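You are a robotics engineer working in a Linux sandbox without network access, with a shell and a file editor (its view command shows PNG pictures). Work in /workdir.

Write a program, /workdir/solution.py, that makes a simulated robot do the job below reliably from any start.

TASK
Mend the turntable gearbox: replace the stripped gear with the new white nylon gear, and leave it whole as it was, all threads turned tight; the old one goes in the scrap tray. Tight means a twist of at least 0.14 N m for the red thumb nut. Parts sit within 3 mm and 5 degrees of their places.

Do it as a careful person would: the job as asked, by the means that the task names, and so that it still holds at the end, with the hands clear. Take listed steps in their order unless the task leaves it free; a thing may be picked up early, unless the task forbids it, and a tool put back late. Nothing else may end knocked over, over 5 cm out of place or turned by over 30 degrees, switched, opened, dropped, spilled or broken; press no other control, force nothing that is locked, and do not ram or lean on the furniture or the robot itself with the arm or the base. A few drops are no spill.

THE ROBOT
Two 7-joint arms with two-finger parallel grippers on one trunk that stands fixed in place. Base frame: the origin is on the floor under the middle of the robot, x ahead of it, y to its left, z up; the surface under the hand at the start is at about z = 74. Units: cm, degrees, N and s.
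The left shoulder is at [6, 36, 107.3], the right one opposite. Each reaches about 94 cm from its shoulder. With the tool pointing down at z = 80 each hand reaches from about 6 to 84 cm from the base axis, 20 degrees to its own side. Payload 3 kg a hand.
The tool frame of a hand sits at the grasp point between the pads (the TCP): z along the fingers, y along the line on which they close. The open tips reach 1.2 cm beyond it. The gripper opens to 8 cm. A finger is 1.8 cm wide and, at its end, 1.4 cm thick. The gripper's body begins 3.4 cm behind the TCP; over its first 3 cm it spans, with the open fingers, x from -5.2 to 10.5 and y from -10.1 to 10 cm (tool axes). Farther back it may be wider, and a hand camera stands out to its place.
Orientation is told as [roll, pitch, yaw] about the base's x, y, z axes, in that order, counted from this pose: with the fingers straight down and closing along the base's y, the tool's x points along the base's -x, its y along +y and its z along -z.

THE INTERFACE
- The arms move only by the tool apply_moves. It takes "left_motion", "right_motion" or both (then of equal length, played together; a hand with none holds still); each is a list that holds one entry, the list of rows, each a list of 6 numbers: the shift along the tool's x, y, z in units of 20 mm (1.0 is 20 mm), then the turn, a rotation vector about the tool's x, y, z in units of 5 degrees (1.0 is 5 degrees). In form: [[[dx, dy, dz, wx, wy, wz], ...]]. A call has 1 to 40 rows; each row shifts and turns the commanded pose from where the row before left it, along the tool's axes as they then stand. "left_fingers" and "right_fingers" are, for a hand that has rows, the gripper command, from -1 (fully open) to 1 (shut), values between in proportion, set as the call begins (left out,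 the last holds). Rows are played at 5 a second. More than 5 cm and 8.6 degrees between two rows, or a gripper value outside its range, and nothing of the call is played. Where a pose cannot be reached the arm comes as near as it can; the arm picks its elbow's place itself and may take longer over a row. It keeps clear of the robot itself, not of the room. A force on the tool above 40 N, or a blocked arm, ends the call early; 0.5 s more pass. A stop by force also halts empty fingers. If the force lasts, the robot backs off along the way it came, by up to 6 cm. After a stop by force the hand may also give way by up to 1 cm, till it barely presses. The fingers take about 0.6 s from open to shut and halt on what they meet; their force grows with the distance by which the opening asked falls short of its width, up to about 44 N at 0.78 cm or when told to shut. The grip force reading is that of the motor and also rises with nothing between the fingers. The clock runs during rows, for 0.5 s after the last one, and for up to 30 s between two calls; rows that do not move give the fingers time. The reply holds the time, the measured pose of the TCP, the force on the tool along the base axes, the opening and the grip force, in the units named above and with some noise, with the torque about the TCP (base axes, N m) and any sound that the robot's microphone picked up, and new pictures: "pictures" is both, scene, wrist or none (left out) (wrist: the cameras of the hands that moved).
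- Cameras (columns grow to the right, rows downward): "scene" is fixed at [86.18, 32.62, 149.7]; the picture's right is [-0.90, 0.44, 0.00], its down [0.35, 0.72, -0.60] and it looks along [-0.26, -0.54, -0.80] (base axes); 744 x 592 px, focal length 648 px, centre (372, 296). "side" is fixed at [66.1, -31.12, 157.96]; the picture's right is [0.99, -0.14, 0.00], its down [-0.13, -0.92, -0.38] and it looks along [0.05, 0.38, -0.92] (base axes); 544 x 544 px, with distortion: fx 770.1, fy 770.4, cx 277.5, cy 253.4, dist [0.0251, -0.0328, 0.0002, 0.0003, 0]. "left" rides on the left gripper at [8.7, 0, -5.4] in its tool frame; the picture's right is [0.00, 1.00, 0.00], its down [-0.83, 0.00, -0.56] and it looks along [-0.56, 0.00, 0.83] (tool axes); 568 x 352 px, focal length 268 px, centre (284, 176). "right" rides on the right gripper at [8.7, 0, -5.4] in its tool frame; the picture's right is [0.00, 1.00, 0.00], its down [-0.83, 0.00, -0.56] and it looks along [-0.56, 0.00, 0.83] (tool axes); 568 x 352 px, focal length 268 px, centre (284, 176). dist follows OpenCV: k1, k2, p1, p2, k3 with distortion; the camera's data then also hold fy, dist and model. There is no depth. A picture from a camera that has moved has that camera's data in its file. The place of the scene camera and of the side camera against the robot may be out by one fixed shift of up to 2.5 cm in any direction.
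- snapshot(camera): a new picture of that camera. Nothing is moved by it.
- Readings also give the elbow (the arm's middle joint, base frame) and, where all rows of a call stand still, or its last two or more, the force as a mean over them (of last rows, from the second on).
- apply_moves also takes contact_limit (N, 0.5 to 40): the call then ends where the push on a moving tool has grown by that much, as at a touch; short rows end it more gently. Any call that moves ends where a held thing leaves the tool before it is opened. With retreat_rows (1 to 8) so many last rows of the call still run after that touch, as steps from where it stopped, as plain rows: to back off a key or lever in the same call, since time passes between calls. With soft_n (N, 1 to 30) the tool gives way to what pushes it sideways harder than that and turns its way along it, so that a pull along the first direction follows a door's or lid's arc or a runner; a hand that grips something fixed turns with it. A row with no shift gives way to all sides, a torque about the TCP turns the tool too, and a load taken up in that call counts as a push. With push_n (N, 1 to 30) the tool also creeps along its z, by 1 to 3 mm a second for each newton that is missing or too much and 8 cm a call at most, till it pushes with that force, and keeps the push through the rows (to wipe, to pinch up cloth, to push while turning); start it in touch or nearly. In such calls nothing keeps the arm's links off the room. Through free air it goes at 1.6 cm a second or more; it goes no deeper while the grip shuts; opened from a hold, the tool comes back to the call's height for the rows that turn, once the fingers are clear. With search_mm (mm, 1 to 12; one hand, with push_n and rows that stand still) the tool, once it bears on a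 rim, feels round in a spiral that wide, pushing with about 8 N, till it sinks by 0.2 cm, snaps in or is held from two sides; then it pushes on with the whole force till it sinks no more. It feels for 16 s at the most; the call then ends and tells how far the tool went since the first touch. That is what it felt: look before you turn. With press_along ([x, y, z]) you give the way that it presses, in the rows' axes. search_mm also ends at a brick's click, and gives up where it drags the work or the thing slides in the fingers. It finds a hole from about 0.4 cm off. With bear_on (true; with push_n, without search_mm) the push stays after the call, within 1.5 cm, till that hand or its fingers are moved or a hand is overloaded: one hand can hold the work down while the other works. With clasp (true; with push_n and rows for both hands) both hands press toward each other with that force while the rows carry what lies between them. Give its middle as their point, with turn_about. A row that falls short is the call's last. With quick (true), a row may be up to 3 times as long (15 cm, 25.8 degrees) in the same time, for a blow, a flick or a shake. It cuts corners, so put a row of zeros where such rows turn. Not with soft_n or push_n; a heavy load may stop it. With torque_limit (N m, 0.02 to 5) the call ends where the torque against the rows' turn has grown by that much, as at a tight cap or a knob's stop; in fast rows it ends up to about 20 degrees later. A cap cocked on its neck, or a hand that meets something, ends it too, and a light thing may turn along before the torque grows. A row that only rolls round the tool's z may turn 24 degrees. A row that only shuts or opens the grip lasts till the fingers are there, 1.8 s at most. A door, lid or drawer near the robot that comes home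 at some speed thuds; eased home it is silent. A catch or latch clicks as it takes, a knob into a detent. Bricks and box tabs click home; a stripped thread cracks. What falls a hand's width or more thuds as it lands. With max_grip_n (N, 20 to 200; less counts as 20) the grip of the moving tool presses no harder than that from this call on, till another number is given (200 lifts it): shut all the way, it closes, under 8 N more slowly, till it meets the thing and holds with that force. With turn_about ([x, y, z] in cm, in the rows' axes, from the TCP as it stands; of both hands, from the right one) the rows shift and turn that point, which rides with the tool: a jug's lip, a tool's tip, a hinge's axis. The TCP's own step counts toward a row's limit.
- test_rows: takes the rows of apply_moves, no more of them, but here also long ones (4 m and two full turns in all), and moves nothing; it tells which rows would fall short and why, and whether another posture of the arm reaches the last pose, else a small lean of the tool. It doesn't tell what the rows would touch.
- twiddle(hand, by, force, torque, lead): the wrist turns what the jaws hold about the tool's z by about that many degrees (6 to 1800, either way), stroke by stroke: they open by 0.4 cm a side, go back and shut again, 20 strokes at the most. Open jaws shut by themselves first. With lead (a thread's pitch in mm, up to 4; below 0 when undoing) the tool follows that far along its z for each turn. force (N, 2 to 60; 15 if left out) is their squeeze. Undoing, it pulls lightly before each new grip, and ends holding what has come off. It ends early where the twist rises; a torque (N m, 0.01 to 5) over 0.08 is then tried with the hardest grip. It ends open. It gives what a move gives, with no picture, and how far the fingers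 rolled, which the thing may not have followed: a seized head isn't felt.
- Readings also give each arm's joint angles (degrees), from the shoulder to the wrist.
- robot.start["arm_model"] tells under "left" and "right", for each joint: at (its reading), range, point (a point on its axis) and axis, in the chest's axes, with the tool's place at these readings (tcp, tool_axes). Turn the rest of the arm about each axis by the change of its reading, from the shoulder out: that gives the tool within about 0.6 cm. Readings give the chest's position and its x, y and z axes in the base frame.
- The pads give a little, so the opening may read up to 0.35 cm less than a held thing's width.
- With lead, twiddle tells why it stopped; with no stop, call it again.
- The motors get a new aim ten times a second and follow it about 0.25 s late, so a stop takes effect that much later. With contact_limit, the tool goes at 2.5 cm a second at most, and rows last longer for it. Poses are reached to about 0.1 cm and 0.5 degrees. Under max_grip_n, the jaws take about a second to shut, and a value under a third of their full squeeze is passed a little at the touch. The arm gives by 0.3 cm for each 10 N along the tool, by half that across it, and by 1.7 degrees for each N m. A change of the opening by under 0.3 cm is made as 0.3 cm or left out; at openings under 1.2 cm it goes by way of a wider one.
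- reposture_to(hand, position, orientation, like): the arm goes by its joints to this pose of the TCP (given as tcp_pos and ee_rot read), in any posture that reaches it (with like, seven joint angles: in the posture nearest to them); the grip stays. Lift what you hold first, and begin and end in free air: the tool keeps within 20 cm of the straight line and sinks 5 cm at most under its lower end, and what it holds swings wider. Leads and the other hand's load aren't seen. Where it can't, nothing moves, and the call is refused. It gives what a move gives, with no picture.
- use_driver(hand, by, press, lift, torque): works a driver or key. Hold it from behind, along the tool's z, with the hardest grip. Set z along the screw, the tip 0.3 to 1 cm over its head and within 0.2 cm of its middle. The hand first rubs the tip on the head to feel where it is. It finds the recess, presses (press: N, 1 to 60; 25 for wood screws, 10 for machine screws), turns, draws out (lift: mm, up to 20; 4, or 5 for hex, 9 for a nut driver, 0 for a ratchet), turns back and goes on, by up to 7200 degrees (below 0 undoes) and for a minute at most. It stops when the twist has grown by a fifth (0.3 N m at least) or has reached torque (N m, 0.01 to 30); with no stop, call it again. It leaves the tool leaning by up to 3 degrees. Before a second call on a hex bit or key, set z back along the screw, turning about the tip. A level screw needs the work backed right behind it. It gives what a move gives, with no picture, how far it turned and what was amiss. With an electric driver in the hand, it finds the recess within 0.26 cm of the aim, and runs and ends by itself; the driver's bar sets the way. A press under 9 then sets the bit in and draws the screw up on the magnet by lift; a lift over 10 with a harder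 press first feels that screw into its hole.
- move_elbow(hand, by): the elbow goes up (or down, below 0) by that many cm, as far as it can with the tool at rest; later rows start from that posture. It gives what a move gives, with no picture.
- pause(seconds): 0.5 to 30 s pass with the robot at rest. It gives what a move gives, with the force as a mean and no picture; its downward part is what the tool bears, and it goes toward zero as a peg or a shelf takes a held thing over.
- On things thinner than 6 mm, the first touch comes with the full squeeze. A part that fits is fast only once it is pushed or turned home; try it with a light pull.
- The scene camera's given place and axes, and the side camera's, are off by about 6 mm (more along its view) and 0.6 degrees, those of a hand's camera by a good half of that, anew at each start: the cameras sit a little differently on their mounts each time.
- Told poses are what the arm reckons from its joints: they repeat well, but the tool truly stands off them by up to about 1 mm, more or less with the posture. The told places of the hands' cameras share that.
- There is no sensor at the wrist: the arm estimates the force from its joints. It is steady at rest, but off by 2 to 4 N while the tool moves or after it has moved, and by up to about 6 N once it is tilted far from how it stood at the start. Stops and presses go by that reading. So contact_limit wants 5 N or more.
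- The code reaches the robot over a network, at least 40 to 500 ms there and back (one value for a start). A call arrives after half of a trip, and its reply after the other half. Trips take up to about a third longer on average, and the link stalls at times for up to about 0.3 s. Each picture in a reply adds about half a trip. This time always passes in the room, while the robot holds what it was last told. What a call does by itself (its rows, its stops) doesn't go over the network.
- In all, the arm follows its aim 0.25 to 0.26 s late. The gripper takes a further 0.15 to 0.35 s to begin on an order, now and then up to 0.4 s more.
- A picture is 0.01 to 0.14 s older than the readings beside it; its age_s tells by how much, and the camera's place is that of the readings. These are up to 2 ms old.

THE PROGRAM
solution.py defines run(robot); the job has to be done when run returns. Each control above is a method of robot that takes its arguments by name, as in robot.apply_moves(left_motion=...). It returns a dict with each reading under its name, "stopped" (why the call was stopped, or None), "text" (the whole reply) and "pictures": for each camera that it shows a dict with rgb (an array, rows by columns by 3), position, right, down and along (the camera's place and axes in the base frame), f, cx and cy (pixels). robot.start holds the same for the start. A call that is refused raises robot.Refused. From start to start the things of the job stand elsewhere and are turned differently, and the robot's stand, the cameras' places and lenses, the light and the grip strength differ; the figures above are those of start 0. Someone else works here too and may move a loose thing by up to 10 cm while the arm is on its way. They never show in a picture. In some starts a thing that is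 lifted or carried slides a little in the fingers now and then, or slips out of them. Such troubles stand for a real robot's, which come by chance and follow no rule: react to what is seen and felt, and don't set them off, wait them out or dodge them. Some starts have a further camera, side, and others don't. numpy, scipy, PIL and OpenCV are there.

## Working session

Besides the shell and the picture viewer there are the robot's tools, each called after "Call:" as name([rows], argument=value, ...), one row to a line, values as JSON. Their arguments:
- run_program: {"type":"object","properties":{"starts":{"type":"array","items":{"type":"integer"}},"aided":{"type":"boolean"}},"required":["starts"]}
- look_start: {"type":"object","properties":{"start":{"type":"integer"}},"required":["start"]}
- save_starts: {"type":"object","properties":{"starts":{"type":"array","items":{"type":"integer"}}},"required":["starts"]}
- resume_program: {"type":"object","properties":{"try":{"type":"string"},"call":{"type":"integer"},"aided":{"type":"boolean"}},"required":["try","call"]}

Start 0 reads:
time_s: 0.0
left_tcp_pos: [57.08, 14.54, 100.26]
left_ee_rot: [0.0, -0.1, 0.0]
left_force: [0.0, 0.0, 0.0]
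left_torque: [0.0, 0.0, 0.0]
left_grip_width: 8.0
left_grasp_force: 0.1
left_joint angles: [18.1, 5.4, 4.7, 122.4, -0.6, 52.1, 23.2]
left_elbow: [16.4, 31.9, 138.01]
right_tcp_pos: [57.89, -25.14, 109.05]
right_ee_rot: [0.0, 0.0, -0.1]
right_force: [0.0, 0.0, 0.0]
right_torque: [0.0, 0.0, 0.0]
right_grip_width: 8.0
right_grasp_force: 0.1
right_joint angles: [6.7, -3.8, 5.0, 120.1, 0.4, 63.7, 11.7]
right_elbow: [12.0, -34.63, 139.39]
chest position: [0.0, 0.01, 107.29]
chest axes: [[1.0, 0.0, 0.0], [0.0, 1.0, 0.0], [0.0, 0.0, 1.0]]
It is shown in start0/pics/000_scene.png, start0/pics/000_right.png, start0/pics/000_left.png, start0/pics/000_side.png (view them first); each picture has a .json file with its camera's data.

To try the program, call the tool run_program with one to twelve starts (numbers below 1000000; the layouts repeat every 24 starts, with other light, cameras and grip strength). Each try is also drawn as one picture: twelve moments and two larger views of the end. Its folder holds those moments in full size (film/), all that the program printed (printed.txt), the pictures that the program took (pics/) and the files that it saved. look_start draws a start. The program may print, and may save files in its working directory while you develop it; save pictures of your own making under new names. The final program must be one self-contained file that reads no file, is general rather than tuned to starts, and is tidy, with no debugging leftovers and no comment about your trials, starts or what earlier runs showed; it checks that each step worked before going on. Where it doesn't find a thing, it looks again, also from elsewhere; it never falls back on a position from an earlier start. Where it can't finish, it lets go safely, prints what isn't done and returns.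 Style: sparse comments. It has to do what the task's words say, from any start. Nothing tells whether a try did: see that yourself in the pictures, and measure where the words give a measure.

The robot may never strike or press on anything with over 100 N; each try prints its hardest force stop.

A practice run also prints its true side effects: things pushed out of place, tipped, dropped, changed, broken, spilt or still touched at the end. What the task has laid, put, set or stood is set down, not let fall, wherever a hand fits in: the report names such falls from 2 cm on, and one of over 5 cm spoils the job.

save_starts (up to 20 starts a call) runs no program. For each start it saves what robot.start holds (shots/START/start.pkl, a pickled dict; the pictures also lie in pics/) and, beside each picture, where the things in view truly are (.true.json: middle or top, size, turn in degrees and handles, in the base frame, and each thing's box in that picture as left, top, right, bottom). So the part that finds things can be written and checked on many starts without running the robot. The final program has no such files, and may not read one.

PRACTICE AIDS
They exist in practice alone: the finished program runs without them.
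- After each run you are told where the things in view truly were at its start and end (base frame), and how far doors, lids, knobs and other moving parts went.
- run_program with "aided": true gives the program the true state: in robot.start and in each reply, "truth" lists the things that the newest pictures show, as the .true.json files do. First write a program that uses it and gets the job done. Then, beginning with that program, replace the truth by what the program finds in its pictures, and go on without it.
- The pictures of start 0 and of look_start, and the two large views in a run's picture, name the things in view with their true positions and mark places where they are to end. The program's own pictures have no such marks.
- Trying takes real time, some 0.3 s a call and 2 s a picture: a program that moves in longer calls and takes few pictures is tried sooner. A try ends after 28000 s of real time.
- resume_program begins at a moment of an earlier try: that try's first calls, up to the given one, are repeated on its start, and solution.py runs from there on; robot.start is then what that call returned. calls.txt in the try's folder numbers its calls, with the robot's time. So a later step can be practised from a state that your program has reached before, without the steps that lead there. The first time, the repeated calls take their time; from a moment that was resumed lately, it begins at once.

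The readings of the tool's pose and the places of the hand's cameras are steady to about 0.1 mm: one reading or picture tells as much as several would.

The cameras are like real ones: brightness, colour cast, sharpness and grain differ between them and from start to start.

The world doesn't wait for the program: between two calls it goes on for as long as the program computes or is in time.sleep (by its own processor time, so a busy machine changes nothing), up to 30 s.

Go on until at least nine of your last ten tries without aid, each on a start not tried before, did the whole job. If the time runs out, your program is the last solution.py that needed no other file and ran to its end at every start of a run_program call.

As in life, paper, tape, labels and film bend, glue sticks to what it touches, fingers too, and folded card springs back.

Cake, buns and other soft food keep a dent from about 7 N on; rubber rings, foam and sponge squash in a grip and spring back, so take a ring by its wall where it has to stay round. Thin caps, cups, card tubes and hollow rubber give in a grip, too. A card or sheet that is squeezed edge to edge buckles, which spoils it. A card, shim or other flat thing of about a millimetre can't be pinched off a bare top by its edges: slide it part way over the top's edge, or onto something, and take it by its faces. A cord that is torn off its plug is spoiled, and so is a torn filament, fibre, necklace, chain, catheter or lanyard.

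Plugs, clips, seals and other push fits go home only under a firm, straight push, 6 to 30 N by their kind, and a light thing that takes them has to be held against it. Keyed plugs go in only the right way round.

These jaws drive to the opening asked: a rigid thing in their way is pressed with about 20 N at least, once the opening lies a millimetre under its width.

```bash
cd /workdir; ls -laR . | head -50; for f in start0/pics/*.json; do echo $f; cat $f; echo; done; nproc; python3 -c "import cv2, numpy, scipy; print(cv2.__version__, numpy.__version__, scipy.__version__)"
```

```text
.:
total 16
drwxr-xr-x  4 agent agent 4096 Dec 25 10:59 .
drwxr-xr-x 22 root  root  4096 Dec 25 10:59 ..
drwxr-xr-x  2 agent agent 4096 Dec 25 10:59 pics
drwxr-xr-x  3 agent agent 4096 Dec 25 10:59 start0

./pics:
total 8
drwxr-xr-x 2 agent agent 4096 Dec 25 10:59 .
drwxr-xr-x 4 agent agent 4096 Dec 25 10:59 ..

./start0:
total 12
drwxr-xr-x 3 agent agent 4096 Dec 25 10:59 .
drwxr-xr-x 4 agent agent 4096 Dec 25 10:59 ..
drwxr-xr-x 2 agent agent 4096 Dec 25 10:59 pics

./start0/pics:
total 1432
drwxr-xr-x 2 agent agent   4096 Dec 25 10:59 .
drwxr-xr-x 3 agent agent   4096 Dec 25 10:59 ..
-rw-r--r-- 1 agent agent    192 Jan  1  1970 000_left.json
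-rw-r--r-- 1 agent agent 255823 Jan  1  1970 000_left.png
-rw-r--r-- 1 agent agent    196 Jan  1  1970 000_right.json
-rw-r--r-- 1 agent agent 226009 Jan  1  1970 000_right.png
-rw-r--r-- 1 agent agent    195 Jan  1  1970 000_scene.json
-rw-r--r-- 1 agent agent 591962 Jan  1  1970 000_scene.png
-rw-r--r-- 1 agent agent    273 Jan  1  1970 000_side.json
-rw-r--r-- 1 agent agent 356700 Jan  1  1970 000_side.png
start0/pics/000_left.json
{"position": [48.38, 14.53, 105.53], "right": [0.0004, 1.0, -0.0014], "down": [0.8257, 0.0005, 0.564], "along": [0.564, -0.0014, -0.8257], "f": 268.2, "cx": 284.0, "cy": 176.0, "age_s": 0.037}
start0/pics/000_right.json
{"position": [49.29, -25.15, 114.42], "right": [0.0022, 1.0, -0.0006], "down": [0.8262, -0.0015, 0.5634], "along": [0.5634, -0.0017, -0.8262], "f": 268.2, "cx": 284.0, "cy": 176.0, "age_s": 0.016}
start0/pics/000_scene.json
{"position": [86.18, 32.62, 149.7], "right": [-0.8997, 0.4365, 0.0], "down": [0.3495, 0.7202, -0.5993], "along": [-0.2616, -0.5392, -0.8005], "f": 648.2, "cx": 372.0, "cy": 296.0, "age_s": 0.039}
start0/pics/000_side.json
{"position": [66.1, -31.12, 157.96], "right": [0.9898, -0.1425, 0.0], "down": [-0.1317, -0.915, -0.3813], "along": [0.0543, 0.3774, -0.9244], "f": 770.1, "cx": 277.5, "cy": 253.4, "fy": 770.4, "dist": [0.0251, -0.0328, 0.0002, 0.0003, 0], "model": "radial", "age_s": 0.061}
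2
4.12.0 2.3.5 1.16.1
```

View /workdir/start0/pics/000_scene.png

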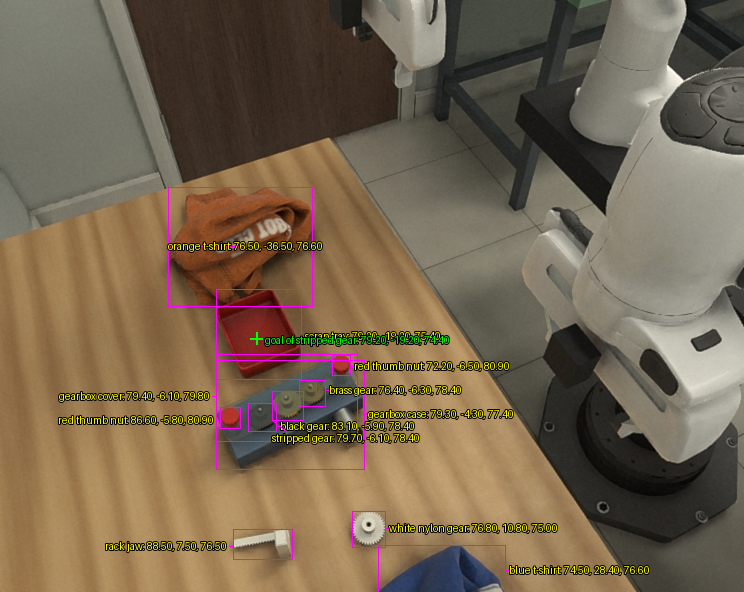

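View /workdir/start0/pics/000_side.png

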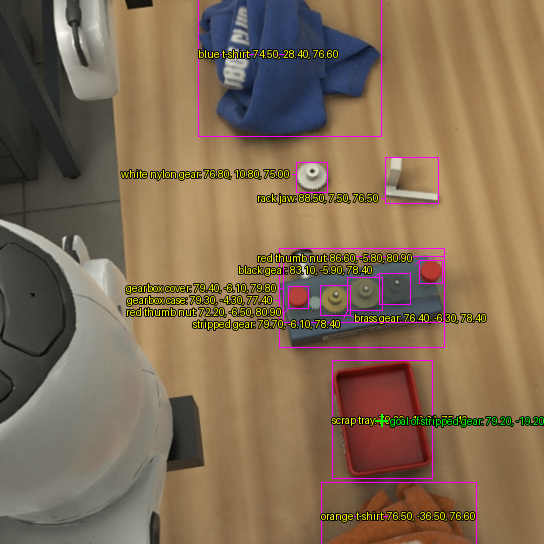

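View /workdir/start0/pics/000_left.png

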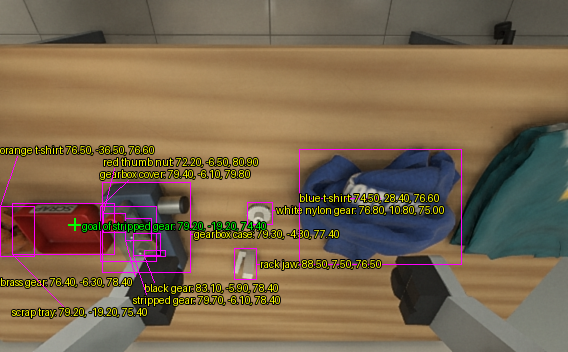

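View /workdir/start0/pics/000_right.png

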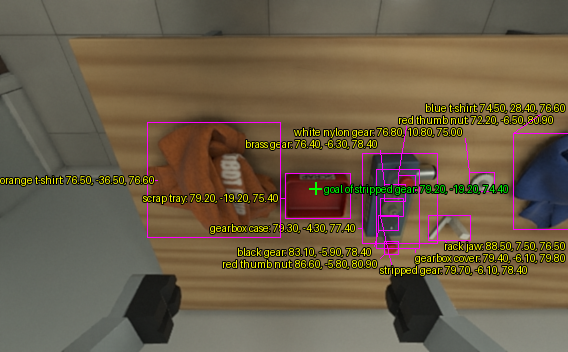

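Call:
save_starts(starts=[0,1,2,3,4,5,6,7,8,9,10,11,12,13,14,15,16,17,18,19])

```text
shots/0: start.pkl, pics/000_scene.true.json, pics/000_right.true.json, pics/000_left.true.json, pics/000_side.true.json
shots/1: start.pkl, pics/000_scene.true.json, pics/000_right.true.json, pics/000_left.true.json, pics/000_side.true.json
shots/2: start.pkl, pics/000_scene.true.json, pics/000_right.true.json, pics/000_left.true.json, pics/000_side.true.json
shots/3: start.pkl, pics/000_scene.true.json, pics/000_right.true.json, pics/000_left.true.json, pics/000_side.true.json
shots/4: start.pkl, pics/000_scene.true.json, pics/000_right.true.json, pics/000_left.true.json, pics/000_side.true.json
shots/5: start.pkl, pics/000_scene.true.json, pics/000_right.true.json, pics/000_left.true.json, pics/000_side.true.json
shots/6: start.pkl, pics/000_scene.true.json, pics/000_right.true.json, pics/000_left.true.json, pics/000_side.true.json
shots/7: start.pkl, pics/000_scene.true.json, pics/000_right.true.json, pics/000_left.true.json, pics/000_side.true.json
shots/8: start.pkl, pics/000_scene.true.json, pics/000_right.true.json, pics/000_left.true.json, pics/000_side.true.json
shots/9: start.pkl, pics/000_scene.true.json, pics/000_right.true.json, pics/000_left.true.json, pics/000_side.true.json
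shots/10: start.pkl, pics/000_scene.true.json, pics/000_right.true.json, pics/000_left.true.json, pics/000_side.true.json
shots/11: start.pkl, pics/000_scene.true.json, pics/000_right.true.json, pics/000_left.true.json, pics/000_side.true.json
shots/12: start.pkl, pics/000_scene.true.json, pics/000_right.true.json, pics/000_left.true.json, pics/000_side.true.json
shots/13: start.pkl, pics/000_scene.true.json, pics/000_right.true.json, pics/000_left.true.json, pics/000_side.true.json
shots/14: start.pkl, pics/000_scene.true.json, pics/000_right.true.json, pics/000_left.true.json, pics/000_side.true.json
shots/15: start.pkl, pics/000_scene.true.json, pics/000_right.true.json, pics/000_left.true.json, pics/000_side.true.json
shots/16: start.pkl, pics/000_scene.true.json, pics/000_right.true.json, pics/000_left.true.json, pics/000_side.true.json
shots/17: start.pkl, pics/000_scene.true.json, pics/000_right.true.json, pics/000_left.true.json, pics/000_side.true.json
shots/18: start.pkl, pics/000_scene.true.json, pics/000_right.true.json, pics/000_left.true.json, pics/000_side.true.json
shots/19: start.pkl, pics/000_scene.true.json, pics/000_right.true.json, pics/000_left.true.json, pics/000_side.true.json
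```

Call:
save_starts(starts=[20,21,22,23])

```text
shots/20: start.pkl, pics/000_scene.true.json, pics/000_right.true.json, pics/000_left.true.json, pics/000_side.true.json
shots/21: start.pkl, pics/000_scene.true.json, pics/000_right.true.json, pics/000_left.true.json, pics/000_side.true.json
shots/22: start.pkl, pics/000_scene.true.json, pics/000_right.true.json, pics/000_left.true.json, pics/000_side.true.json
shots/23: start.pkl, pics/000_scene.true.json, pics/000_right.true.json, pics/000_left.true.json, pics/000_side.true.json
```

```bash
cd /workdir; ls shots/0 shots/0/pics; cat shots/0/pics/000_scene.true.json; echo; python3 -c "
import pickle
d=pickle.load(open('shots/0/start.pkl','rb'))
for k,v in d.items():
    if k=='pictures':
        for c,p in v.items(): print(c,{a:(b if a!='rgb' else b.shape) for a,b in p.items()})
    else: print(k,repr(v))
"
```

```text
shots/0:
pics
start.pkl

shots/0/pics:
000_left.json
000_left.png
000_left.true.json
000_right.json
000_right.png
000_right.true.json
000_scene.json
000_scene.png
000_scene.true.json
000_side.json
000_side.png
000_side.true.json
{"time_s": 0.0, "things": [{"name": "gearbox case", "centre": [79.3, -4.3, 77.4], "size": [17.0, 10.4, 6.8], "yaw": 3.0, "tilt": 0, "foot_top_z": [74.0, 80.8], "box": [216, 360, 364, 469]}, {"name": "brass gear", "centre": [76.4, -6.3, 78.4], "size": [2.9, 2.9, 2.0], "yaw": 3.0, "tilt": 0, "foot_top_z": [77.4, 79.4], "box": [299, 380, 325, 406]}, {"name": "white nylon gear", "centre": [76.8, 10.8, 75.0], "size": [3.5, 3.5, 2.0], "yaw": -8.0, "tilt": 0, "foot_top_z": [74.0, 76.0], "box": [352, 511, 385, 547]}, {"name": "black gear", "centre": [83.1, -5.9, 78.4], "size": [3.1, 3.1, 2.0], "yaw": 3.0, "tilt": 0, "foot_top_z": [77.4, 79.4], "box": [248, 403, 276, 431]}, {"name":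 "gearbox cover", "centre": [79.4, -6.1, 79.8], "size": [17.0, 4.4, 0.6], "yaw": 3.0, "tilt": 0, "foot_top_z": [79.5, 80.1], "box": [216, 354, 357, 441]}, {"name": "red thumb nut", "centre": [72.2, -6.5, 80.9], "size": [2.2, 2.2, 1.6], "yaw": 3.0, "tilt": 0, "foot_top_z": [80.1, 81.7], "box": [332, 355, 350, 375]}, {"name": "red thumb nut", "centre": [86.6, -5.8, 80.9], "size": [2.2, 2.2, 1.6], "yaw": 3.0, "tilt": 0, "foot_top_z": [80.1, 81.7], "box": [220, 407, 240, 428]}, {"name": "stripped gear", "centre": [79.7, -6.1, 78.4], "size": [3.5, 3.5, 2.0], "yaw": 3.0, "tilt": 0, "foot_top_z": [77.4, 79.4], "box": [272, 391, 303, 420]}, {"name": "scrap tray", "top": [79.2, -19.2, 74.4], "size": [10.0, 7.6], "yaw": -90.0}, {"name": "blue t-shirt", "centre": [74.5, 28.4, 76.6], "corners": [[69.8, 39.3, 74.7], [65.4, 33.4, 75.0], [71.9, 16.8, 76.0], [88.6, 27.0, 74.6]], "top_z": 82.2, "own_corners": [[65.7, 33.1, 74.2], [77.3, 21.3, 74.2], [79.2, 23.5, 75.6], [72.3, 35.8, 74.1]], "lies_open": 0.2, "neck": [85.2, 22.0, 74.8], "box": [378, 545, 505, 592]}, {"name": "rack jaw", "centre": [88.5, 7.5, 76.5], "size": [6.2, 2.8, 5.0], "yaw": 165.0, "tilt": 0, "foot_top_z": [74.0, 79.0], "box": [233, 529, 292, 559]}, {"name": "orange t-shirt", "centre": [76.5, -36.5, 76.6], "corners": [[78.1, -26.3, 75.0], [64.8, -38.0, 76.0], [80.0, -50.2, 74.6], [85.1, -28.4, 74.7]], "top_z": 82.2, "own_corners": [[77.9, -26.6, 74.2], [70.8, -41.6, 74.2], [73.5, -42.6, 75.6], [82.7, -31.9, 74.1]], "lies_open": 0.2, "neck": [74.1, -48.8, 74.8], "box": [168, 187, 312, 306]}, {"name": "scrap tray", "centre": [79.2, -19.2, 75.4], "size": [11.0, 8.5, 2.8], "yaw": -90.0, "tilt": 0, "foot_top_z": [74.0, 76.8], "box": [216, 289, 301, 379]}]}
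stopped None
text 'time_s: 0.0\nleft_tcp_pos: [57.08, 14.54, 100.26]\nleft_ee_rot: [0.0, -0.1, 0.0]\nleft_force: [0.0, 0.0, 0.0]\nleft_torque: [0.0, 0.0, 0.0]\nleft_grip_width: 8.0\nleft_grasp_force: 0.1\nleft_joint angles: [18.1, 5.4, 4.7, 122.4, -0.6, 52.1, 23.2]\nleft_elbow: [16.4, 31.9, 138.01]\nright_tcp_pos: [57.89, -25.14, 109.05]\nright_ee_rot: [0.0, 0.0, -0.1]\nright_force: [0.0, 0.0, 0.0]\nright_torque: [0.0, 0.0, 0.0]\nright_grip_width: 8.0\nright_grasp_force: 0.1\nright_joint angles: [6.7, -3.8, 5.0, 120.1, 0.4, 63.7, 11.7]\nright_elbow: [12.0, -34.63, 139.39]\nchest position: [0.0, 0.01, 107.29]\nchest axes: [[1.0, 0.0, 0.0], [0.0, 1.0, 0.0], [0.0, 0.0, 1.0]]'
time_s 0.0
left_tcp_pos [57.08, 14.54, 100.26]
left_ee_rot [0.0, -0.1, 0.0]
left_force [0.0, 0.0, 0.0]
left_torque [0.0, 0.0, 0.0]
left_grip_width 8.0
left_grasp_force 0.1
left_joint angles [18.1, 5.4, 4.7, 122.4, -0.6, 52.1, 23.2]
left_elbow [16.4, 31.9, 138.01]
right_tcp_pos [57.89, -25.14, 109.05]
right_ee_rot [0.0, 0.0, -0.1]
right_force [0.0, 0.0, 0.0]
right_torque [0.0, 0.0, 0.0]
right_grip_width 8.0
right_grasp_force 0.1
right_joint angles [6.7, -3.8, 5.0, 120.1, 0.4, 63.7, 11.7]
right_elbow [12.0, -34.63, 139.39]
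chest position [0.0, 0.01, 107.29]
chest axes [[1.0, 0.0, 0.0], [0.0, 1.0, 0.0], [0.0, 0.0, 1.0]]
scene {'position': array([ 86.18,  32.62, 149.7 ]), 'right': array([-0.8997,  0.4365,  0.    ]), 'down': array([ 0.3495,  0.7202, -0.5993]), 'along': array([-0.2616, -0.5392, -0.8005]), 'f': 648.2, 'cx': 372.0, 'cy': 296.0, 'age_s': 0.039, 'rgb': (592, 744, 3)}
right {'position': array([ 49.29, -25.15, 114.42]), 'right': array([ 2.2e-03,  1.0e+00, -6.0e-04]), 'down': array([ 0.8262, -0.0015,  0.5634]), 'along': array([ 0.5634, -0.0017, -0.8262]), 'f': 268.2, 'cx': 284.0, 'cy': 176.0, 'age_s': 0.016, 'rgb': (352, 568, 3)}
left {'position': array([ 48.38,  14.53, 105.53]), 'right': array([ 4.0e-04,  1.0e+00, -1.4e-03]), 'down': array([8.257e-01, 5.000e-04, 5.640e-01]), 'along': array([ 0.564 , -0.0014, -0.8257]), 'f': 268.2, 'cx': 284.0, 'cy': 176.0, 'age_s': 0.037, 'rgb': (352, 568, 3)}
side {'position': array([ 66.1 , -31.12, 157.96]), 'right': array([ 0.9898, -0.1425,  0.    ]), 'down': array([-0.1317, -0.915 , -0.3813]), 'along': array([ 0.0543,  0.3774, -0.9244]), 'f': 770.1, 'cx': 277.5, 'cy': 253.4, 'fy': 770.4, 'dist': array([ 0.0251, -0.0328,  0.0002,  0.0003,  0.    ]), 'model': 'radial', 'age_s': 0.061, 'rgb': (544, 544, 3)}
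arm_model {'left': {'at': [18.14, 5.4, 4.74, 122.44, -0.57, 52.1, 23.21], 'range': [[-164.0, 164.0], [-99.0, 99.0], [-164.0, 164.0], [6.0, 174.0], [-164.0, 164.0], [-33.0, 179.0], [-209.0, 119.0]], 'point': [[6.0, 36.0, 0.0], [6.0, 36.0, 0.0], [8.83, 35.07, 31.46], [16.39, 31.88, 30.69], [48.96, 18.01, 13.65], [48.96, 18.01, 13.65], [57.06, 14.54, 2.96]], 'axis': [[0.0, 0.0, -1.0], [0.3113, 0.9503, 0.0], [-0.0895, 0.0293, -0.9956], [0.3883, 0.9215, -0.0078], [-0.726, 0.3111, 0.6132], [0.394, 0.9191, 0.0001], [-0.0012, 0.0004, 1.0]], 'slides': [False, False, False, False, False, False, False], 'tcp': [57.07, 14.54, -7.04], 'tool_axes': [[-1.0, -0.0001, -0.0012], [-0.0001, 1.0, -0.0004], [0.0012, -0.0004, -1.0]]}, 'right': {'at': [6.71, -3.83, 5.02, 120.12, 0.4, 63.68, 11.65], 'range': [[-164.0, 164.0], [-99.0, 99.0], [-164.0, 164.0], [6.0, 174.0], [-164.0, 164.0], [-33.0, 179.0], [-209.0, 119.0]], 'point': [[6.0, -36.0, 0.0], [6.0, -36.0, 0.0], [3.9, -36.25, 31.53], [11.96, -34.57, 32.08], [49.26, -26.9, 22.46], [49.26, -26.9, 22.46], [57.89, -25.13, 11.76]], 'axis': [[0.0, 0.0, 1.0], [-0.1168, 0.9932, 0.0], [-0.0663, -0.0078, 0.9978], [-0.203, 0.9792, -0.0058], [0.8783, 0.1794, -0.4431], [-0.2, 0.9798, 0.0004], [0.0002, 0.0005, -1.0]], 'slides': [False, False, False, False, False, False, False], 'tcp': [57.89, -25.13, 1.76], 'tool_axes': [[-1.0, 0.0021, -0.0002], [0.0021, 1.0, 0.0005], [0.0002, 0.0005, -1.0]]}}
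```

```bash
cd /workdir; cat > summ.py <<'E'
import json,pickle,glob
for s in range(24):
    d=pickle.load(open(f'shots/{s}/start.pkl','rb'))
    T={}
    for c in ['scene','side','left','right']:
        try: t=json.load(open(f'shots/{s}/pics/000_{c}.true.json'))
        except: continue
        for th in t['things']:
            if 'centre' in th: T[(th['name'],tuple(th['centre']))]=th
    print('==',s,list(d['pictures']),d['left_tcp_pos'],d['right_tcp_pos'],d['chest position'], d['pictures']['scene']['position'])
    for (n,c),th in sorted(T.items()):
        print('   ',n,c,th.get('size'),th.get('yaw'),th.get('foot_top_z'))
E
python3 summ.py > summ.txt; head -200 summ.txt
```

```text
== 0 ['scene', 'right', 'left', 'side'] [57.08, 14.54, 100.26] [57.89, -25.14, 109.05] [0.0, 0.01, 107.29] [ 86.18  32.62 149.7 ]
    black gear (83.1, -5.9, 78.4) [3.1, 3.1, 2.0] 3.0 [77.4, 79.4]
    blue t-shirt (74.5, 28.4, 76.6) None None None
    brass gear (76.4, -6.3, 78.4) [2.9, 2.9, 2.0] 3.0 [77.4, 79.4]
    gearbox case (79.3, -4.3, 77.4) [17.0, 10.4, 6.8] 3.0 [74.0, 80.8]
    gearbox cover (79.4, -6.1, 79.8) [17.0, 4.4, 0.6] 3.0 [79.5, 80.1]
    orange t-shirt (76.5, -36.5, 76.6) None None None
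    rack jaw (88.5, 7.5, 76.5) [6.2, 2.8, 5.0] 165.0 [74.0, 79.0]
    red thumb nut (72.2, -6.5, 80.9) [2.2, 2.2, 1.6] 3.0 [80.1, 81.7]
    red thumb nut (86.6, -5.8, 80.9) [2.2, 2.2, 1.6] 3.0 [80.1, 81.7]
    scrap tray (79.2, -19.2, 75.4) [11.0, 8.5, 2.8] -90.0 [74.0, 76.8]
    stripped gear (79.7, -6.1, 78.4) [3.5, 3.5, 2.0] 3.0 [77.4, 79.4]
    white nylon gear (76.8, 10.8, 75.0) [3.5, 3.5, 2.0] -8.0 [74.0, 76.0]
== 1 ['scene', 'right', 'left', 'side'] [53.03, 22.41, 109.6] [47.86, -24.79, 107.7] [0.01, 0.0, 107.3] [ 93.64 -39.12 145.15]
    black gear (69.7, -6.7, 78.4) [3.1, 3.1, 2.0] -15.0 [77.4, 79.4]
    blue t-shirt (74.5, 28.4, 76.6) None None None
    brass gear (63.2, -5.0, 78.4) [2.9, 2.9, 2.0] -15.0 [77.4, 79.4]
    gearbox case (66.6, -4.0, 77.4) [17.0, 10.4, 6.8] -15.0 [74.0, 80.8]
    gearbox cover (66.1, -5.8, 79.8) [17.0, 4.4, 0.6] -15.0 [79.5, 80.1]
    orange t-shirt (76.5, -36.5, 76.6) None None None
    red thumb nut (59.2, -3.9, 80.9) [2.2, 2.2, 1.6] -15.0 [80.1, 81.7]
    red thumb nut (73.1, -7.6, 80.9) [2.2, 2.2, 1.6] -15.0 [80.1, 81.7]
    scrap tray (71.9, -18.5, 75.4) [11.0, 8.5, 2.8] -88.0 [74.0, 76.8]
    stripped gear (66.4, -5.8, 78.4) [3.5, 3.5, 2.0] -15.0 [77.4, 79.4]
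    white nylon gear (78.6, 9.5, 75.0) [3.5, 3.5, 2.0] 0.0 [74.0, 76.0]
== 2 ['scene', 'right', 'left', 'side'] [57.34, 17.81, 106.55] [59.45, -30.34, 99.89] [-0.0, -0.01, 107.27] [ 90.98 -41.45 149.05]
    black gear (70.0, -3.3, 78.4) [3.1, 3.1, 2.0] -14.0 [77.4, 79.4]
    blue t-shirt (74.5, 28.4, 76.6) None None None
    brass gear (63.4, -1.7, 78.4) [2.9, 2.9, 2.0] -14.0 [77.4, 79.4]
    gearbox case (66.8, -0.7, 77.4) [17.0, 10.4, 6.8] -14.0 [74.0, 80.8]
    gearbox cover (66.4, -2.5, 79.8) [17.0, 4.4, 0.6] -14.0 [79.5, 80.1]
    orange t-shirt (76.5, -36.5, 76.6) None None None
    rack jaw (88.5, 7.5, 76.5) [6.2, 2.8, 5.0] 165.0 [74.0, 79.0]
    red thumb nut (59.4, -0.8, 80.9) [2.2, 2.2, 1.6] -14.0 [80.1, 81.7]
    red thumb nut (73.4, -4.1, 80.9) [2.2, 2.2, 1.6] -14.0 [80.1, 81.7]
    scrap tray (70.7, -14.8, 75.4) [11.0, 8.5, 2.8] 15.0 [74.0, 76.8]
    stripped gear (66.7, -2.5, 78.4) [3.5, 3.5, 2.0] -14.0 [77.4, 79.4]
    white nylon gear (75.5, 11.2, 75.0) [3.5, 3.5, 2.0] 19.0 [74.0, 76.0]
== 3 ['scene', 'right', 'left', 'side'] [55.61, 22.09, 107.13] [59.94, -29.35, 101.37] [0.01, 0.01, 107.31] [ 80.19  48.02 137.83]
    black gear (65.6, 6.0, 78.4) [3.1, 3.1, 2.0] 58.0 [77.4, 79.4]
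    blue t-shirt (74.5, 28.4, 76.6) None None None
    brass gear (62.1, 0.3, 78.4) [2.9, 2.9, 2.0] 58.0 [77.4, 79.4]
    gearbox case (62.1, 3.8, 77.4) [17.0, 10.4, 6.8] 58.0 [74.0, 80.8]
    gearbox cover (63.7, 2.8, 79.8) [17.0, 4.4, 0.6] 58.0 [79.5, 80.1]
    orange t-shirt (76.5, -36.5, 76.6) None None None
    red thumb nut (59.9, -3.3, 80.9) [2.2, 2.2, 1.6] 58.0 [80.1, 81.7]
    red thumb nut (67.5, 9.0, 80.9) [2.2, 2.2, 1.6] 58.0 [80.1, 81.7]
    scrap tray (71.8, -16.4, 75.4) [11.0, 8.5, 2.8] -21.0 [74.0, 76.8]
    stripped gear (63.8, 3.1, 78.4) [3.5, 3.5, 2.0] 58.0 [77.4, 79.4]
    white nylon gear (77.9, 7.6, 75.0) [3.5, 3.5, 2.0] 14.0 [74.0, 76.0]
== 4 ['scene', 'right', 'left', 'side'] [49.43, 22.77, 106.95] [58.38, -23.21, 100.22] [-0.01, -0.0, 107.31] [111.01   9.97 154.28]
    black gear (74.6, 3.2, 78.4) [3.1, 3.1, 2.0] -32.0 [77.4, 79.4]
    brass gear (68.9, 6.7, 78.4) [2.9, 2.9, 2.0] -32.0 [77.4, 79.4]
    gearbox case (72.4, 6.7, 77.4) [17.0, 10.4, 6.8] -32.0 [74.0, 80.8]
    gearbox cover (71.5, 5.2, 79.8) [17.0, 4.4, 0.6] -32.0 [79.5, 80.1]
    orange t-shirt (81.5, -26.5, 76.6) None None None
    red thumb nut (65.3, 8.9, 80.9) [2.2, 2.2, 1.6] -32.0 [80.1, 81.7]
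    red thumb nut (77.6, 1.4, 80.9) [2.2, 2.2, 1.6] -32.0 [80.1, 81.7]
    scrap tray (74.1, -12.0, 75.4) [11.0, 8.5, 2.8] -106.0 [74.0, 76.8]
    stripped gear (71.7, 5.0, 78.4) [3.5, 3.5, 2.0] -32.0 [77.4, 79.4]
    white nylon gear (84.1, 21.1, 75.0) [3.5, 3.5, 2.0] 13.0 [74.0, 76.0]
== 5 ['scene', 'right', 'left', 'side'] [55.21, 14.01, 102.28] [57.69, -33.42, 102.57] [0.01, -0.01, 107.3] [ 97.85  37.28 135.6 ]
    black gear (69.9, -12.5, 78.4) [3.1, 3.1, 2.0] -17.0 [77.4, 79.4]
    blue t-shirt (74.5, 23.4, 76.6) None None None
    brass gear (63.4, -10.6, 78.4) [2.9, 2.9, 2.0] -17.0 [77.4, 79.4]
    gearbox case (66.8, -9.7, 77.4) [17.0, 10.4, 6.8] -17.0 [74.0, 80.8]
    gearbox cover (66.3, -11.4, 79.8) [17.0, 4.4, 0.6] -17.0 [79.5, 80.1]
    orange t-shirt (76.5, -41.5, 76.6) None None None
    rack jaw (88.5, 2.5, 76.5) [6.2, 2.8, 5.0] 165.0 [74.0, 79.0]
    red thumb nut (59.4, -9.4, 80.9) [2.2, 2.2, 1.6] -17.0 [80.1, 81.7]
    red thumb nut (73.2, -13.5, 80.9) [2.2, 2.2, 1.6] -17.0 [80.1, 81.7]
    scrap tray (73.8, -24.7, 75.4) [11.0, 8.5, 2.8] -93.0 [74.0, 76.8]
    stripped gear (66.6, -11.5, 78.4) [3.5, 3.5, 2.0] -17.0 [77.4, 79.4]
    white nylon gear (77.2, 7.3, 75.0) [3.5, 3.5, 2.0] -25.0 [74.0, 76.0]
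== 6 ['scene', 'right', 'left', 'side'] [50.83, 27.85, 101.67] [52.94, -15.34, 99.45] [0.01, -0.01, 107.31] [ 87.37 -52.59 129.22]
    black gear (73.1, 8.2, 78.4) [3.1, 3.1, 2.0] 3.0 [77.4, 79.4]
    blue t-shirt (74.5, 38.4, 76.6) None None None
    brass gear (66.4, 7.9, 78.4) [2.9, 2.9, 2.0] 3.0 [77.4, 79.4]
    gearbox case (69.3, 9.8, 77.4) [17.0, 10.4, 6.8] 3.0 [74.0, 80.8]
    gearbox cover (69.4, 8.0, 79.8) [17.0, 4.4, 0.6] 3.0 [79.5, 80.1]
    orange t-shirt (76.5, -26.5, 76.6) None None None
    red thumb nut (62.2, 7.7, 80.9) [2.2, 2.2, 1.6] 3.0 [80.1, 81.7]
    red thumb nut (76.6, 8.3, 80.9) [2.2, 2.2, 1.6] 3.0 [80.1, 81.7]
    scrap tray (77.7, -6.1, 75.4) [11.0, 8.5, 2.8] 83.0 [74.0, 76.8]
    stripped gear (69.7, 8.0, 78.4) [3.5, 3.5, 2.0] 3.0 [77.4, 79.4]
    white nylon gear (79.7, 22.9, 75.0) [3.5, 3.5, 2.0] -24.0 [74.0, 76.0]
== 7 ['scene', 'right', 'left', 'side'] [51.4, 16.04, 109.5] [47.12, -30.33, 107.42] [-0.02, -0.01, 107.31] [ 78.69 -61.74 141.75]
    black gear (77.8, -8.2, 78.4) [3.1, 3.1, 2.0] -1.0 [77.4, 79.4]
    blue t-shirt (74.5, 23.4, 76.6) None None None
    brass gear (71.1, -8.1, 78.4) [2.9, 2.9, 2.0] -1.0 [77.4, 79.4]
    gearbox case (74.2, -6.3, 77.4) [17.0, 10.4, 6.8] -1.0 [74.0, 80.8]
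    gearbox cover (74.1, -8.1, 79.8) [17.0, 4.4, 0.6] -1.0 [79.5, 80.1]
    orange t-shirt (76.5, -41.5, 76.6) None None None
    red thumb nut (66.9, -8.0, 80.9) [2.2, 2.2, 1.6] -1.0 [80.1, 81.7]
    red thumb nut (81.3, -8.3, 80.9) [2.2, 2.2, 1.6] -1.0 [80.1, 81.7]
    scrap tray (72.2, -22.1, 75.4) [11.0, 8.5, 2.8] -85.0 [74.0, 76.8]
    stripped gear (74.4, -8.1, 78.4) [3.5, 3.5, 2.0] -1.0 [77.4, 79.4]
    white nylon gear (76.1, 4.4, 75.0) [3.5, 3.5, 2.0] -5.0 [74.0, 76.0]
== 8 ['scene', 'right', 'left', 'side'] [49.74, 26.68, 104.64] [49.21, -16.7, 100.14] [-0.0, -0.01, 107.28] [ 99.59  41.5  142.05]
    black gear (78.2, -0.3, 78.4) [3.1, 3.1, 2.0] -8.0 [77.4, 79.4]
    blue t-shirt (74.5, 33.4, 76.6) None None None
    brass gear (71.5, 0.7, 78.4) [2.9, 2.9, 2.0] -8.0 [77.4, 79.4]
    gearbox case (74.8, 2.1, 77.4) [17.0, 10.4, 6.8] -8.0 [74.0, 80.8]
    gearbox cover (74.5, 0.3, 79.8) [17.0, 4.4, 0.6] -8.0 [79.5, 80.1]
    orange t-shirt (76.5, -31.5, 76.6) None None None
    red thumb nut (67.4, 1.3, 80.9) [2.2, 2.2, 1.6] -8.0 [80.1, 81.7]
    red thumb nut (81.6, -0.8, 80.9) [2.2, 2.2, 1.6] -8.0 [80.1, 81.7]
    scrap tray (69.2, -14.0, 75.4) [11.0, 8.5, 2.8] -122.0 [74.0, 76.8]
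    stripped gear (74.8, 0.2, 78.4) [3.5, 3.5, 2.0] -8.0 [77.4, 79.4]
    white nylon gear (76.2, 16.4, 75.0) [3.5, 3.5, 2.0] -16.0 [74.0, 76.0]
== 9 ['scene', 'right', 'left', 'side'] [64.57, 18.46, 99.79] [62.02, -28.95, 107.72] [-0.01, -0.0, 107.3] [ 21.22 -58.56 130.15]
    black gear (68.4, -4.1, 78.4) [3.1, 3.1, 2.0] 21.0 [77.4, 79.4]
    blue t-shirt (74.5, 28.4, 76.6) None None None
    brass gear (62.1, -6.5, 78.4) [2.9, 2.9, 2.0] 21.0 [77.4, 79.4]
    folded teal t-shirt (73.4, 53.1, 77.1) [21.5, 24.4, 2.1] -89.0 [75.9, 78.3]
    folded teal t-shirt (73.7, 52.3, 75.0) [21.5, 24.4, 2.1] -91.0 [73.8, 76.2]
    gearbox case (64.3, -3.7, 77.4) [17.0, 10.4, 6.8] 21.0 [74.0, 80.8]
    gearbox cover (64.9, -5.4, 79.8) [17.0, 4.4, 0.6] 21.0 [79.5, 80.1]
    orange t-shirt (76.5, -36.5, 76.6) None None None
    rack jaw (88.5, 7.5, 76.5) [6.2, 2.8, 5.0] 165.0 [74.0, 79.0]
    red thumb nut (58.2, -8.0, 80.9) [2.2, 2.2, 1.6] 21.0 [80.1, 81.7]
    red thumb nut (71.6, -2.8, 80.9) [2.2, 2.2, 1.6] 21.0 [80.1, 81.7]
    scrap tray (69.0, -22.2, 75.4) [11.0, 8.5, 2.8] -96.0 [74.0, 76.8]
    stripped gear (65.2, -5.3, 78.4) [3.5, 3.5, 2.0] 21.0 [77.4, 79.4]
    white nylon gear (77.8, 13.9, 75.0) [3.5, 3.5, 2.0] 25.0 [74.0, 76.0]
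== 10 ['scene', 'right', 'left', 'side'] [59.68, 15.53, 100.56] [47.36, -26.02, 105.42] [0.01, -0.02, 107.3] [109.13 -40.87 137.25]
    black gear (78.0, -6.7, 78.4) [3.1, 3.1, 2.0] 0.0 [77.4, 79.4]
    blue t-shirt (79.5, 28.4, 76.6) None None None
    brass gear (71.3, -6.7, 78.4) [2.9, 2.9, 2.0] 0.0 [77.4, 79.4]
    gearbox case (74.3, -4.9, 77.4) [17.0, 10.4, 6.8] 0.0 [74.0, 80.8]
    gearbox cover (74.3, -6.7, 79.8) [17.0, 4.4, 0.6] 0.0 [79.5, 80.1]
    rack jaw (93.5, 7.5, 76.5) [6.2, 2.8, 5.0] 165.0 [74.0, 79.0]
    red thumb nut (67.1, -6.7, 80.9) [2.2, 2.2, 1.6] 0.0 [80.1, 81.7]
    red thumb nut (81.5, -6.7, 80.9) [2.2, 2.2, 1.6] 0.0 [80.1, 81.7]
    scrap tray (75.3, -18.1, 75.4) [11.0, 8.5, 2.8] -96.0 [74.0, 76.8]
    stripped gear (74.6, -6.7, 78.4) [3.5, 3.5, 2.0] 0.0 [77.4, 79.4]
    white nylon gear (81.1, 8.6, 75.0) [3.5, 3.5, 2.0] 1.0 [74.0, 76.0]
== 11 ['scene', 'right', 'left', 'side'] [54.45, 19.45, 100.1] [59.17, -34.31, 101.92] [0.0, -0.01, 107.29] [104.42  14.31 151.93]
    black gear (76.7, -8.3, 78.4) [3.1, 3.1, 2.0] 34.0 [77.4, 79.4]
    blue t-shirt (79.5, 23.4, 76.6) None None None
    brass gear (71.1, -12.1, 78.4) [2.9, 2.9, 2.0] 34.0 [77.4, 79.4]
    folded teal t-shirt (78.4, 48.1, 77.1) [21.5, 24.4, 2.1] -89.0 [75.9, 78.3]
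    folded teal t-shirt (78.7, 47.3, 75.0) [21.5, 24.4, 2.1] -91.0 [73.8, 76.2]
    gearbox case (72.6, -8.9, 77.4) [17.0, 10.4, 6.8] 34.0 [74.0, 80.8]
    gearbox cover (73.6, -10.4, 79.8) [17.0, 4.4, 0.6] 34.0 [79.5, 80.1]
    orange t-shirt (81.5, -41.5, 76.6) None None None
    red thumb nut (67.6, -14.4, 80.9) [2.2, 2.2, 1.6] 34.0 [80.1, 81.7]
    red thumb nut (79.6, -6.4, 80.9) [2.2, 2.2, 1.6] 34.0 [80.1, 81.7]
    scrap tray (74.1, -28.5, 75.4) [11.0, 8.5, 2.8] -88.0 [74.0, 76.8]
    stripped gear (73.9, -10.2, 78.4) [3.5, 3.5, 2.0] 34.0 [77.4, 79.4]
    white nylon gear (79.4, 5.0, 75.0) [3.5, 3.5, 2.0] -14.0 [74.0, 76.0]
== 12 ['scene', 'right', 'left', 'side'] [57.33, 28.51, 102.87] [65.9, -16.32, 105.61] [0.01, -0.0, 107.28] [104.69 -16.78 147.11]
    black gear (80.1, 5.2, 78.4) [3.1, 3.1, 2.0] 18.0 [77.4, 79.4]
    blue t-shirt (74.5, 38.4, 76.6) None None None
    brass gear (73.8, 3.1, 78.4) [2.9, 2.9, 2.0] 18.0 [77.4, 79.4]
    gearbox case (76.1, 5.8, 77.4) [17.0, 10.4, 6.8] 18.0 [74.0, 80.8]
    gearbox cover (76.6, 4.1, 79.8) [17.0, 4.4, 0.6] 18.0 [79.5, 80.1]
    orange t-shirt (76.5, -26.5, 76.6) None None None
    rack jaw (88.5, 17.5, 76.5) [6.2, 2.8, 5.0] 165.0 [74.0, 79.0]
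    red thumb nut (69.8, 1.8, 80.9) [2.2, 2.2, 1.6] 18.0 [80.1, 81.7]
    red thumb nut (83.5, 6.3, 80.9) [2.2, 2.2, 1.6] 18.0 [80.1, 81.7]
    scrap tray (74.3, -9.6, 75.4) [11.0, 8.5, 2.8] -95.0 [74.0, 76.8]
    stripped gear (76.9, 4.2, 78.4) [3.5, 3.5, 2.0] 18.0 [77.4, 79.4]
    white nylon gear (73.8, 19.2, 75.0) [3.5, 3.5, 2.0] -24.0 [74.0, 76.0]
== 13 ['scene', 'right', 'left', 'side'] [50.34, 26.34, 101.67] [60.58, -18.21, 109.63] [-0.01, 0.01, 107.31] [ 98.23  58.19 127.76]
    black gear (70.9, 9.2, 78.4) [3.1, 3.1, 2.0] 6.0 [77.4, 79.4]
    blue t-shirt (74.5, 38.4, 76.6) None None None
    brass gear (64.2, 8.5, 78.4) [2.9, 2.9, 2.0] 6.0 [77.4, 79.4]
    gearbox case (67.0, 10.6, 77.4) [17.0, 10.4, 6.8] 6.0 [74.0, 80.8]
    gearbox cover (67.2, 8.8, 79.8) [17.0, 4.4, 0.6] 6.0 [79.5, 80.1]
    orange t-shirt (76.5, -26.5, 76.6) None None None
    red thumb nut (60.1, 8.1, 80.9) [2.2, 2.2, 1.6] 6.0 [80.1, 81.7]
    red thumb nut (74.4, 9.5, 80.9) [2.2, 2.2, 1.6] 6.0 [80.1, 81.7]
    scrap tray (77.8, -5.0, 75.4) [11.0, 8.5, 2.8] 41.0 [74.0, 76.8]
    stripped gear (67.5, 8.9, 78.4) [3.5, 3.5, 2.0] 6.0 [77.4, 79.4]
    white nylon gear (79.1, 22.2, 75.0) [3.5, 3.5, 2.0] -2.0 [74.0, 76.0]
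== 14 ['scene', 'right', 'left', 'side'] [59.67, 25.81, 109.02] [55.99, -25.48, 99.11] [0.01, 0.02, 107.3] [106.02  -3.03 149.7 ]
    black gear (70.2, -0.9, 78.4) [3.1, 3.1, 2.0] -11.0 [77.4, 79.4]
    blue t-shirt (74.5, 33.4, 76.6) None None None
    brass gear (63.6, 0.4, 78.4) [2.9, 2.9, 2.0] -11.0 [77.4, 79.4]
    gearbox case (66.9, 1.6, 77.4) [17.0, 10.4, 6.8] -11.0 [74.0, 80.8]
    gearbox cover (66.6, -0.2, 79.8) [17.0, 4.4, 0.6] -11.0 [79.5, 80.1]
    orange t-shirt (76.5, -31.5, 76.6) None None None
    rack jaw (88.5, 12.5, 76.5) [6.2, 2.8, 5.0] 165.0 [74.0, 79.0]
    red thumb nut (59.5, 1.2, 80.9) [2.2, 2.2, 1.6] -11.0 [80.1, 81.7]
    red thumb nut (73.6, -1.5, 80.9) [2.2, 2.2, 1.6] -11.0 [80.1, 81.7]
    scrap tray (72.1, -15.2, 75.4) [11.0, 8.5, 2.8] -95.0 [74.0, 76.8]
    stripped gear (66.9, -0.2, 78.4) [3.5, 3.5, 2.0] -11.0 [77.4, 79.4]
    white nylon gear (78.4, 14.4, 75.0) [3.5, 3.5, 2.0] -32.0 [74.0, 76.0]
== 15 ['scene', 'right', 'left', 'side'] [62.82, 22.24, 99.49] [57.93, -17.64, 103.92] [0.01, 0.02, 107.29] [105.17 -41.97 126.11]
    black gear (71.6, 1.0, 78.4) [3.1, 3.1, 2.0] -8.0 [77.4, 79.4]
    blue t-shirt (74.5, 33.4, 76.6) None None None
    brass gear (65.0, 2.0, 78.4) [2.9, 2.9, 2.0] -8.0 [77.4, 79.4]
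    folded teal t-shirt (73.4, 58.1, 77.1) [21.5, 24.4, 2.1] -89.0 [75.9, 78.3]
    folded teal t-shirt (73.7, 57.3, 75.0) [21.5, 24.4, 2.1] -91.0 [73.8, 76.2]
    gearbox case (68.2, 3.3, 77.4) [17.0, 10.4, 6.8] -8.0 [74.0, 80.8]
    gearbox cover (68.0, 1.6, 79.8) [17.0, 4.4, 0.6] -8.0 [79.5, 80.1]
    orange t-shirt (76.5, -31.5, 76.6) None None None
    rack jaw (88.5, 12.5, 76.5) [6.2, 2.8, 5.0] 165.0 [74.0, 79.0]
    red thumb nut (60.8, 2.6, 80.9) [2.2, 2.2, 1.6] -8.0 [80.1, 81.7]
```

```bash
cd /workdir; mkdir -p v; python3 -c "
import pickle,cv2,numpy as np
for g in range(4):
    ims=[]
    for s in range(g*6,g*6+6):
        d=pickle.load(open(f'shots/{s}/start.pkl','rb'))
        im=d['pictures']['scene']['rgb'][:,:,::-1].copy()
        print(s,im.shape,d['pictures']['left']['rgb'].shape,d['pictures']['left']['f'],d['pictures']['scene']['f'])
        im=cv2.resize(im,(660,525))
        cv2.putText(im,str(s),(10,30),0,1,(0,255,255),2)
        ims.append(im)
    cv2.imwrite(f'v/scene{g}.png',np.vstack([np.hstack(ims[:3]),np.hstack(ims[3:])]))
"
```

```text
0 (592, 744, 3) (352, 568, 3) 268.2 648.2
1 (592, 744, 3) (352, 568, 3) 268.2 652.1
2 (592, 744, 3) (352, 568, 3) 268.2 805.4
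3 (592, 744, 3) (352, 568, 3) 268.2 770.7
4 (592, 744, 3) (352, 568, 3) 268.2 724.3
5 (592, 744, 3) (352, 568, 3) 268.2 704.2
6 (592, 744, 3) (352, 568, 3) 268.2 773.6
7 (592, 744, 3) (352, 568, 3) 268.2 666.3
8 (592, 744, 3) (352, 568, 3) 268.2 758.3
9 (592, 744, 3) (352, 568, 3) 268.2 813.3
10 (592, 744, 3) (352, 568, 3) 268.2 813.3
11 (592, 744, 3) (352, 568, 3) 268.2 752.2
12 (592, 744, 3) (352, 568, 3) 268.2 810.0
13 (592, 744, 3) (352, 568, 3) 268.2 649.5
14 (592, 744, 3) (352, 568, 3) 268.2 762.0
15 (592, 744, 3) (352, 568, 3) 268.2 785.5
16 (592, 744, 3) (352, 568, 3) 268.2 813.3
17 (592, 744, 3) (352, 568, 3) 268.2 698.6
18 (592, 744, 3) (352, 568, 3) 268.2 697.4
19 (592, 744, 3) (352, 568, 3) 268.2 790.3
20 (592, 744, 3) (352, 568, 3) 268.2 720.9
21 (592, 744, 3) (352, 568, 3) 268.2 768.3
22 (592, 744, 3) (352, 568, 3) 268.2 787.2
23 (592, 744, 3) (352, 568, 3) 268.2 790.1
```

```bash
cd /workdir; python3 - <<'E'
import json,pickle,glob
for s in range(24):
    d=pickle.load(open(f'shots/{s}/start.pkl','rb'))
    T={}
    for c in ['scene','side','left','right']:
        try: t=json.load(open(f'shots/{s}/pics/000_{c}.true.json'))
        except: continue
        for th in t['things']:
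            if 'centre' in th: T[th['name']]=th
    f=lambda n:(T[n]['centre'][:2],T[n]['yaw']) if n in T else None
    print(s,'cover',f('gearbox cover'),'new',f('white nylon gear'),'tray',f('scrap tray'),'rack',f('rack jaw'), [n for n in T if not any(k in n for k in ['gear','nut','shirt','rack','tray'])])
E
```

```text
0 cover ([79.4, -6.1], 3.0) new ([76.8, 10.8], -8.0) tray ([79.2, -19.2], -90.0) rack ([88.5, 7.5], 165.0) []
1 cover ([66.1, -5.8], -15.0) new ([78.6, 9.5], 0.0) tray ([71.9, -18.5], -88.0) rack None []
2 cover ([66.4, -2.5], -14.0) new ([75.5, 11.2], 19.0) tray ([70.7, -14.8], 15.0) rack ([88.5, 7.5], 165.0) []
3 cover ([63.7, 2.8], 58.0) new ([77.9, 7.6], 14.0) tray ([71.8, -16.4], -21.0) rack None []
4 cover ([71.5, 5.2], -32.0) new ([84.1, 21.1], 13.0) tray ([74.1, -12.0], -106.0) rack None []
5 cover ([66.3, -11.4], -17.0) new ([77.2, 7.3], -25.0) tray ([73.8, -24.7], -93.0) rack ([88.5, 2.5], 165.0) []
6 cover ([69.4, 8.0], 3.0) new ([79.7, 22.9], -24.0) tray ([77.7, -6.1], 83.0) rack None []
7 cover ([74.1, -8.1], -1.0) new ([76.1, 4.4], -5.0) tray ([72.2, -22.1], -85.0) rack None []
8 cover ([74.5, 0.3], -8.0) new ([76.2, 16.4], -16.0) tray ([69.2, -14.0], -122.0) rack None []
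9 cover ([64.9, -5.4], 21.0) new ([77.8, 13.9], 25.0) tray ([69.0, -22.2], -96.0) rack ([88.5, 7.5], 165.0) []
10 cover ([74.3, -6.7], 0.0) new ([81.1, 8.6], 1.0) tray ([75.3, -18.1], -96.0) rack ([93.5, 7.5], 165.0) []
11 cover ([73.6, -10.4], 34.0) new ([79.4, 5.0], -14.0) tray ([74.1, -28.5], -88.0) rack None []
12 cover ([76.6, 4.1], 18.0) new ([73.8, 19.2], -24.0) tray ([74.3, -9.6], -95.0) rack ([88.5, 17.5], 165.0) []
13 cover ([67.2, 8.8], 6.0) new ([79.1, 22.2], -2.0) tray ([77.8, -5.0], 41.0) rack None []
14 cover ([66.6, -0.2], -11.0) new ([78.4, 14.4], -32.0) tray ([72.1, -15.2], -95.0) rack ([88.5, 12.5], 165.0) []
15 cover ([68.0, 1.6], -8.0) new ([73.8, 17.3], -25.0) tray ([71.3, -13.5], -92.0) rack ([88.5, 12.5], 165.0) []
16 cover ([77.0, -0.8], 1.0) new ([79.5, 18.7], 2.0) tray ([68.5, -14.5], -104.0) rack None []
17 cover ([69.5, -3.8], 11.0) new ([74.4, 13.9], -16.0) tray ([69.9, -17.2], -79.0) rack None []
18 cover ([66.8, -6.6], -5.0) new ([74.1, 14.4], 2.0) tray ([71.7, -20.4], -95.0) rack None []
19 cover ([70.5, -5.6], 23.0) new ([72.6, 8.4], -33.0) tray ([68.3, -20.2], -82.0) rack ([88.5, 7.5], 165.0) []
20 cover ([75.2, -7.0], -1.0) new ([76.3, 6.0], 8.0) tray ([83.3, -20.8], -100.0) rack None []
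21 cover ([66.7, -0.8], 21.0) new ([73.5, 14.5], -22.0) tray ([68.2, -17.2], -72.0) rack ([88.5, 12.5], 165.0) []
22 cover ([68.5, -10.9], 5.0) new ([74.3, 6.4], -11.0) tray ([68.9, -28.2], -97.0) rack ([88.5, 2.5], 165.0) []
23 cover ([65.7, 3.4], 10.0) new ([75.1, 23.8], -16.0) tray ([68.1, -12.4], -89.0) rack ([88.5, 17.5], 165.0) []
```

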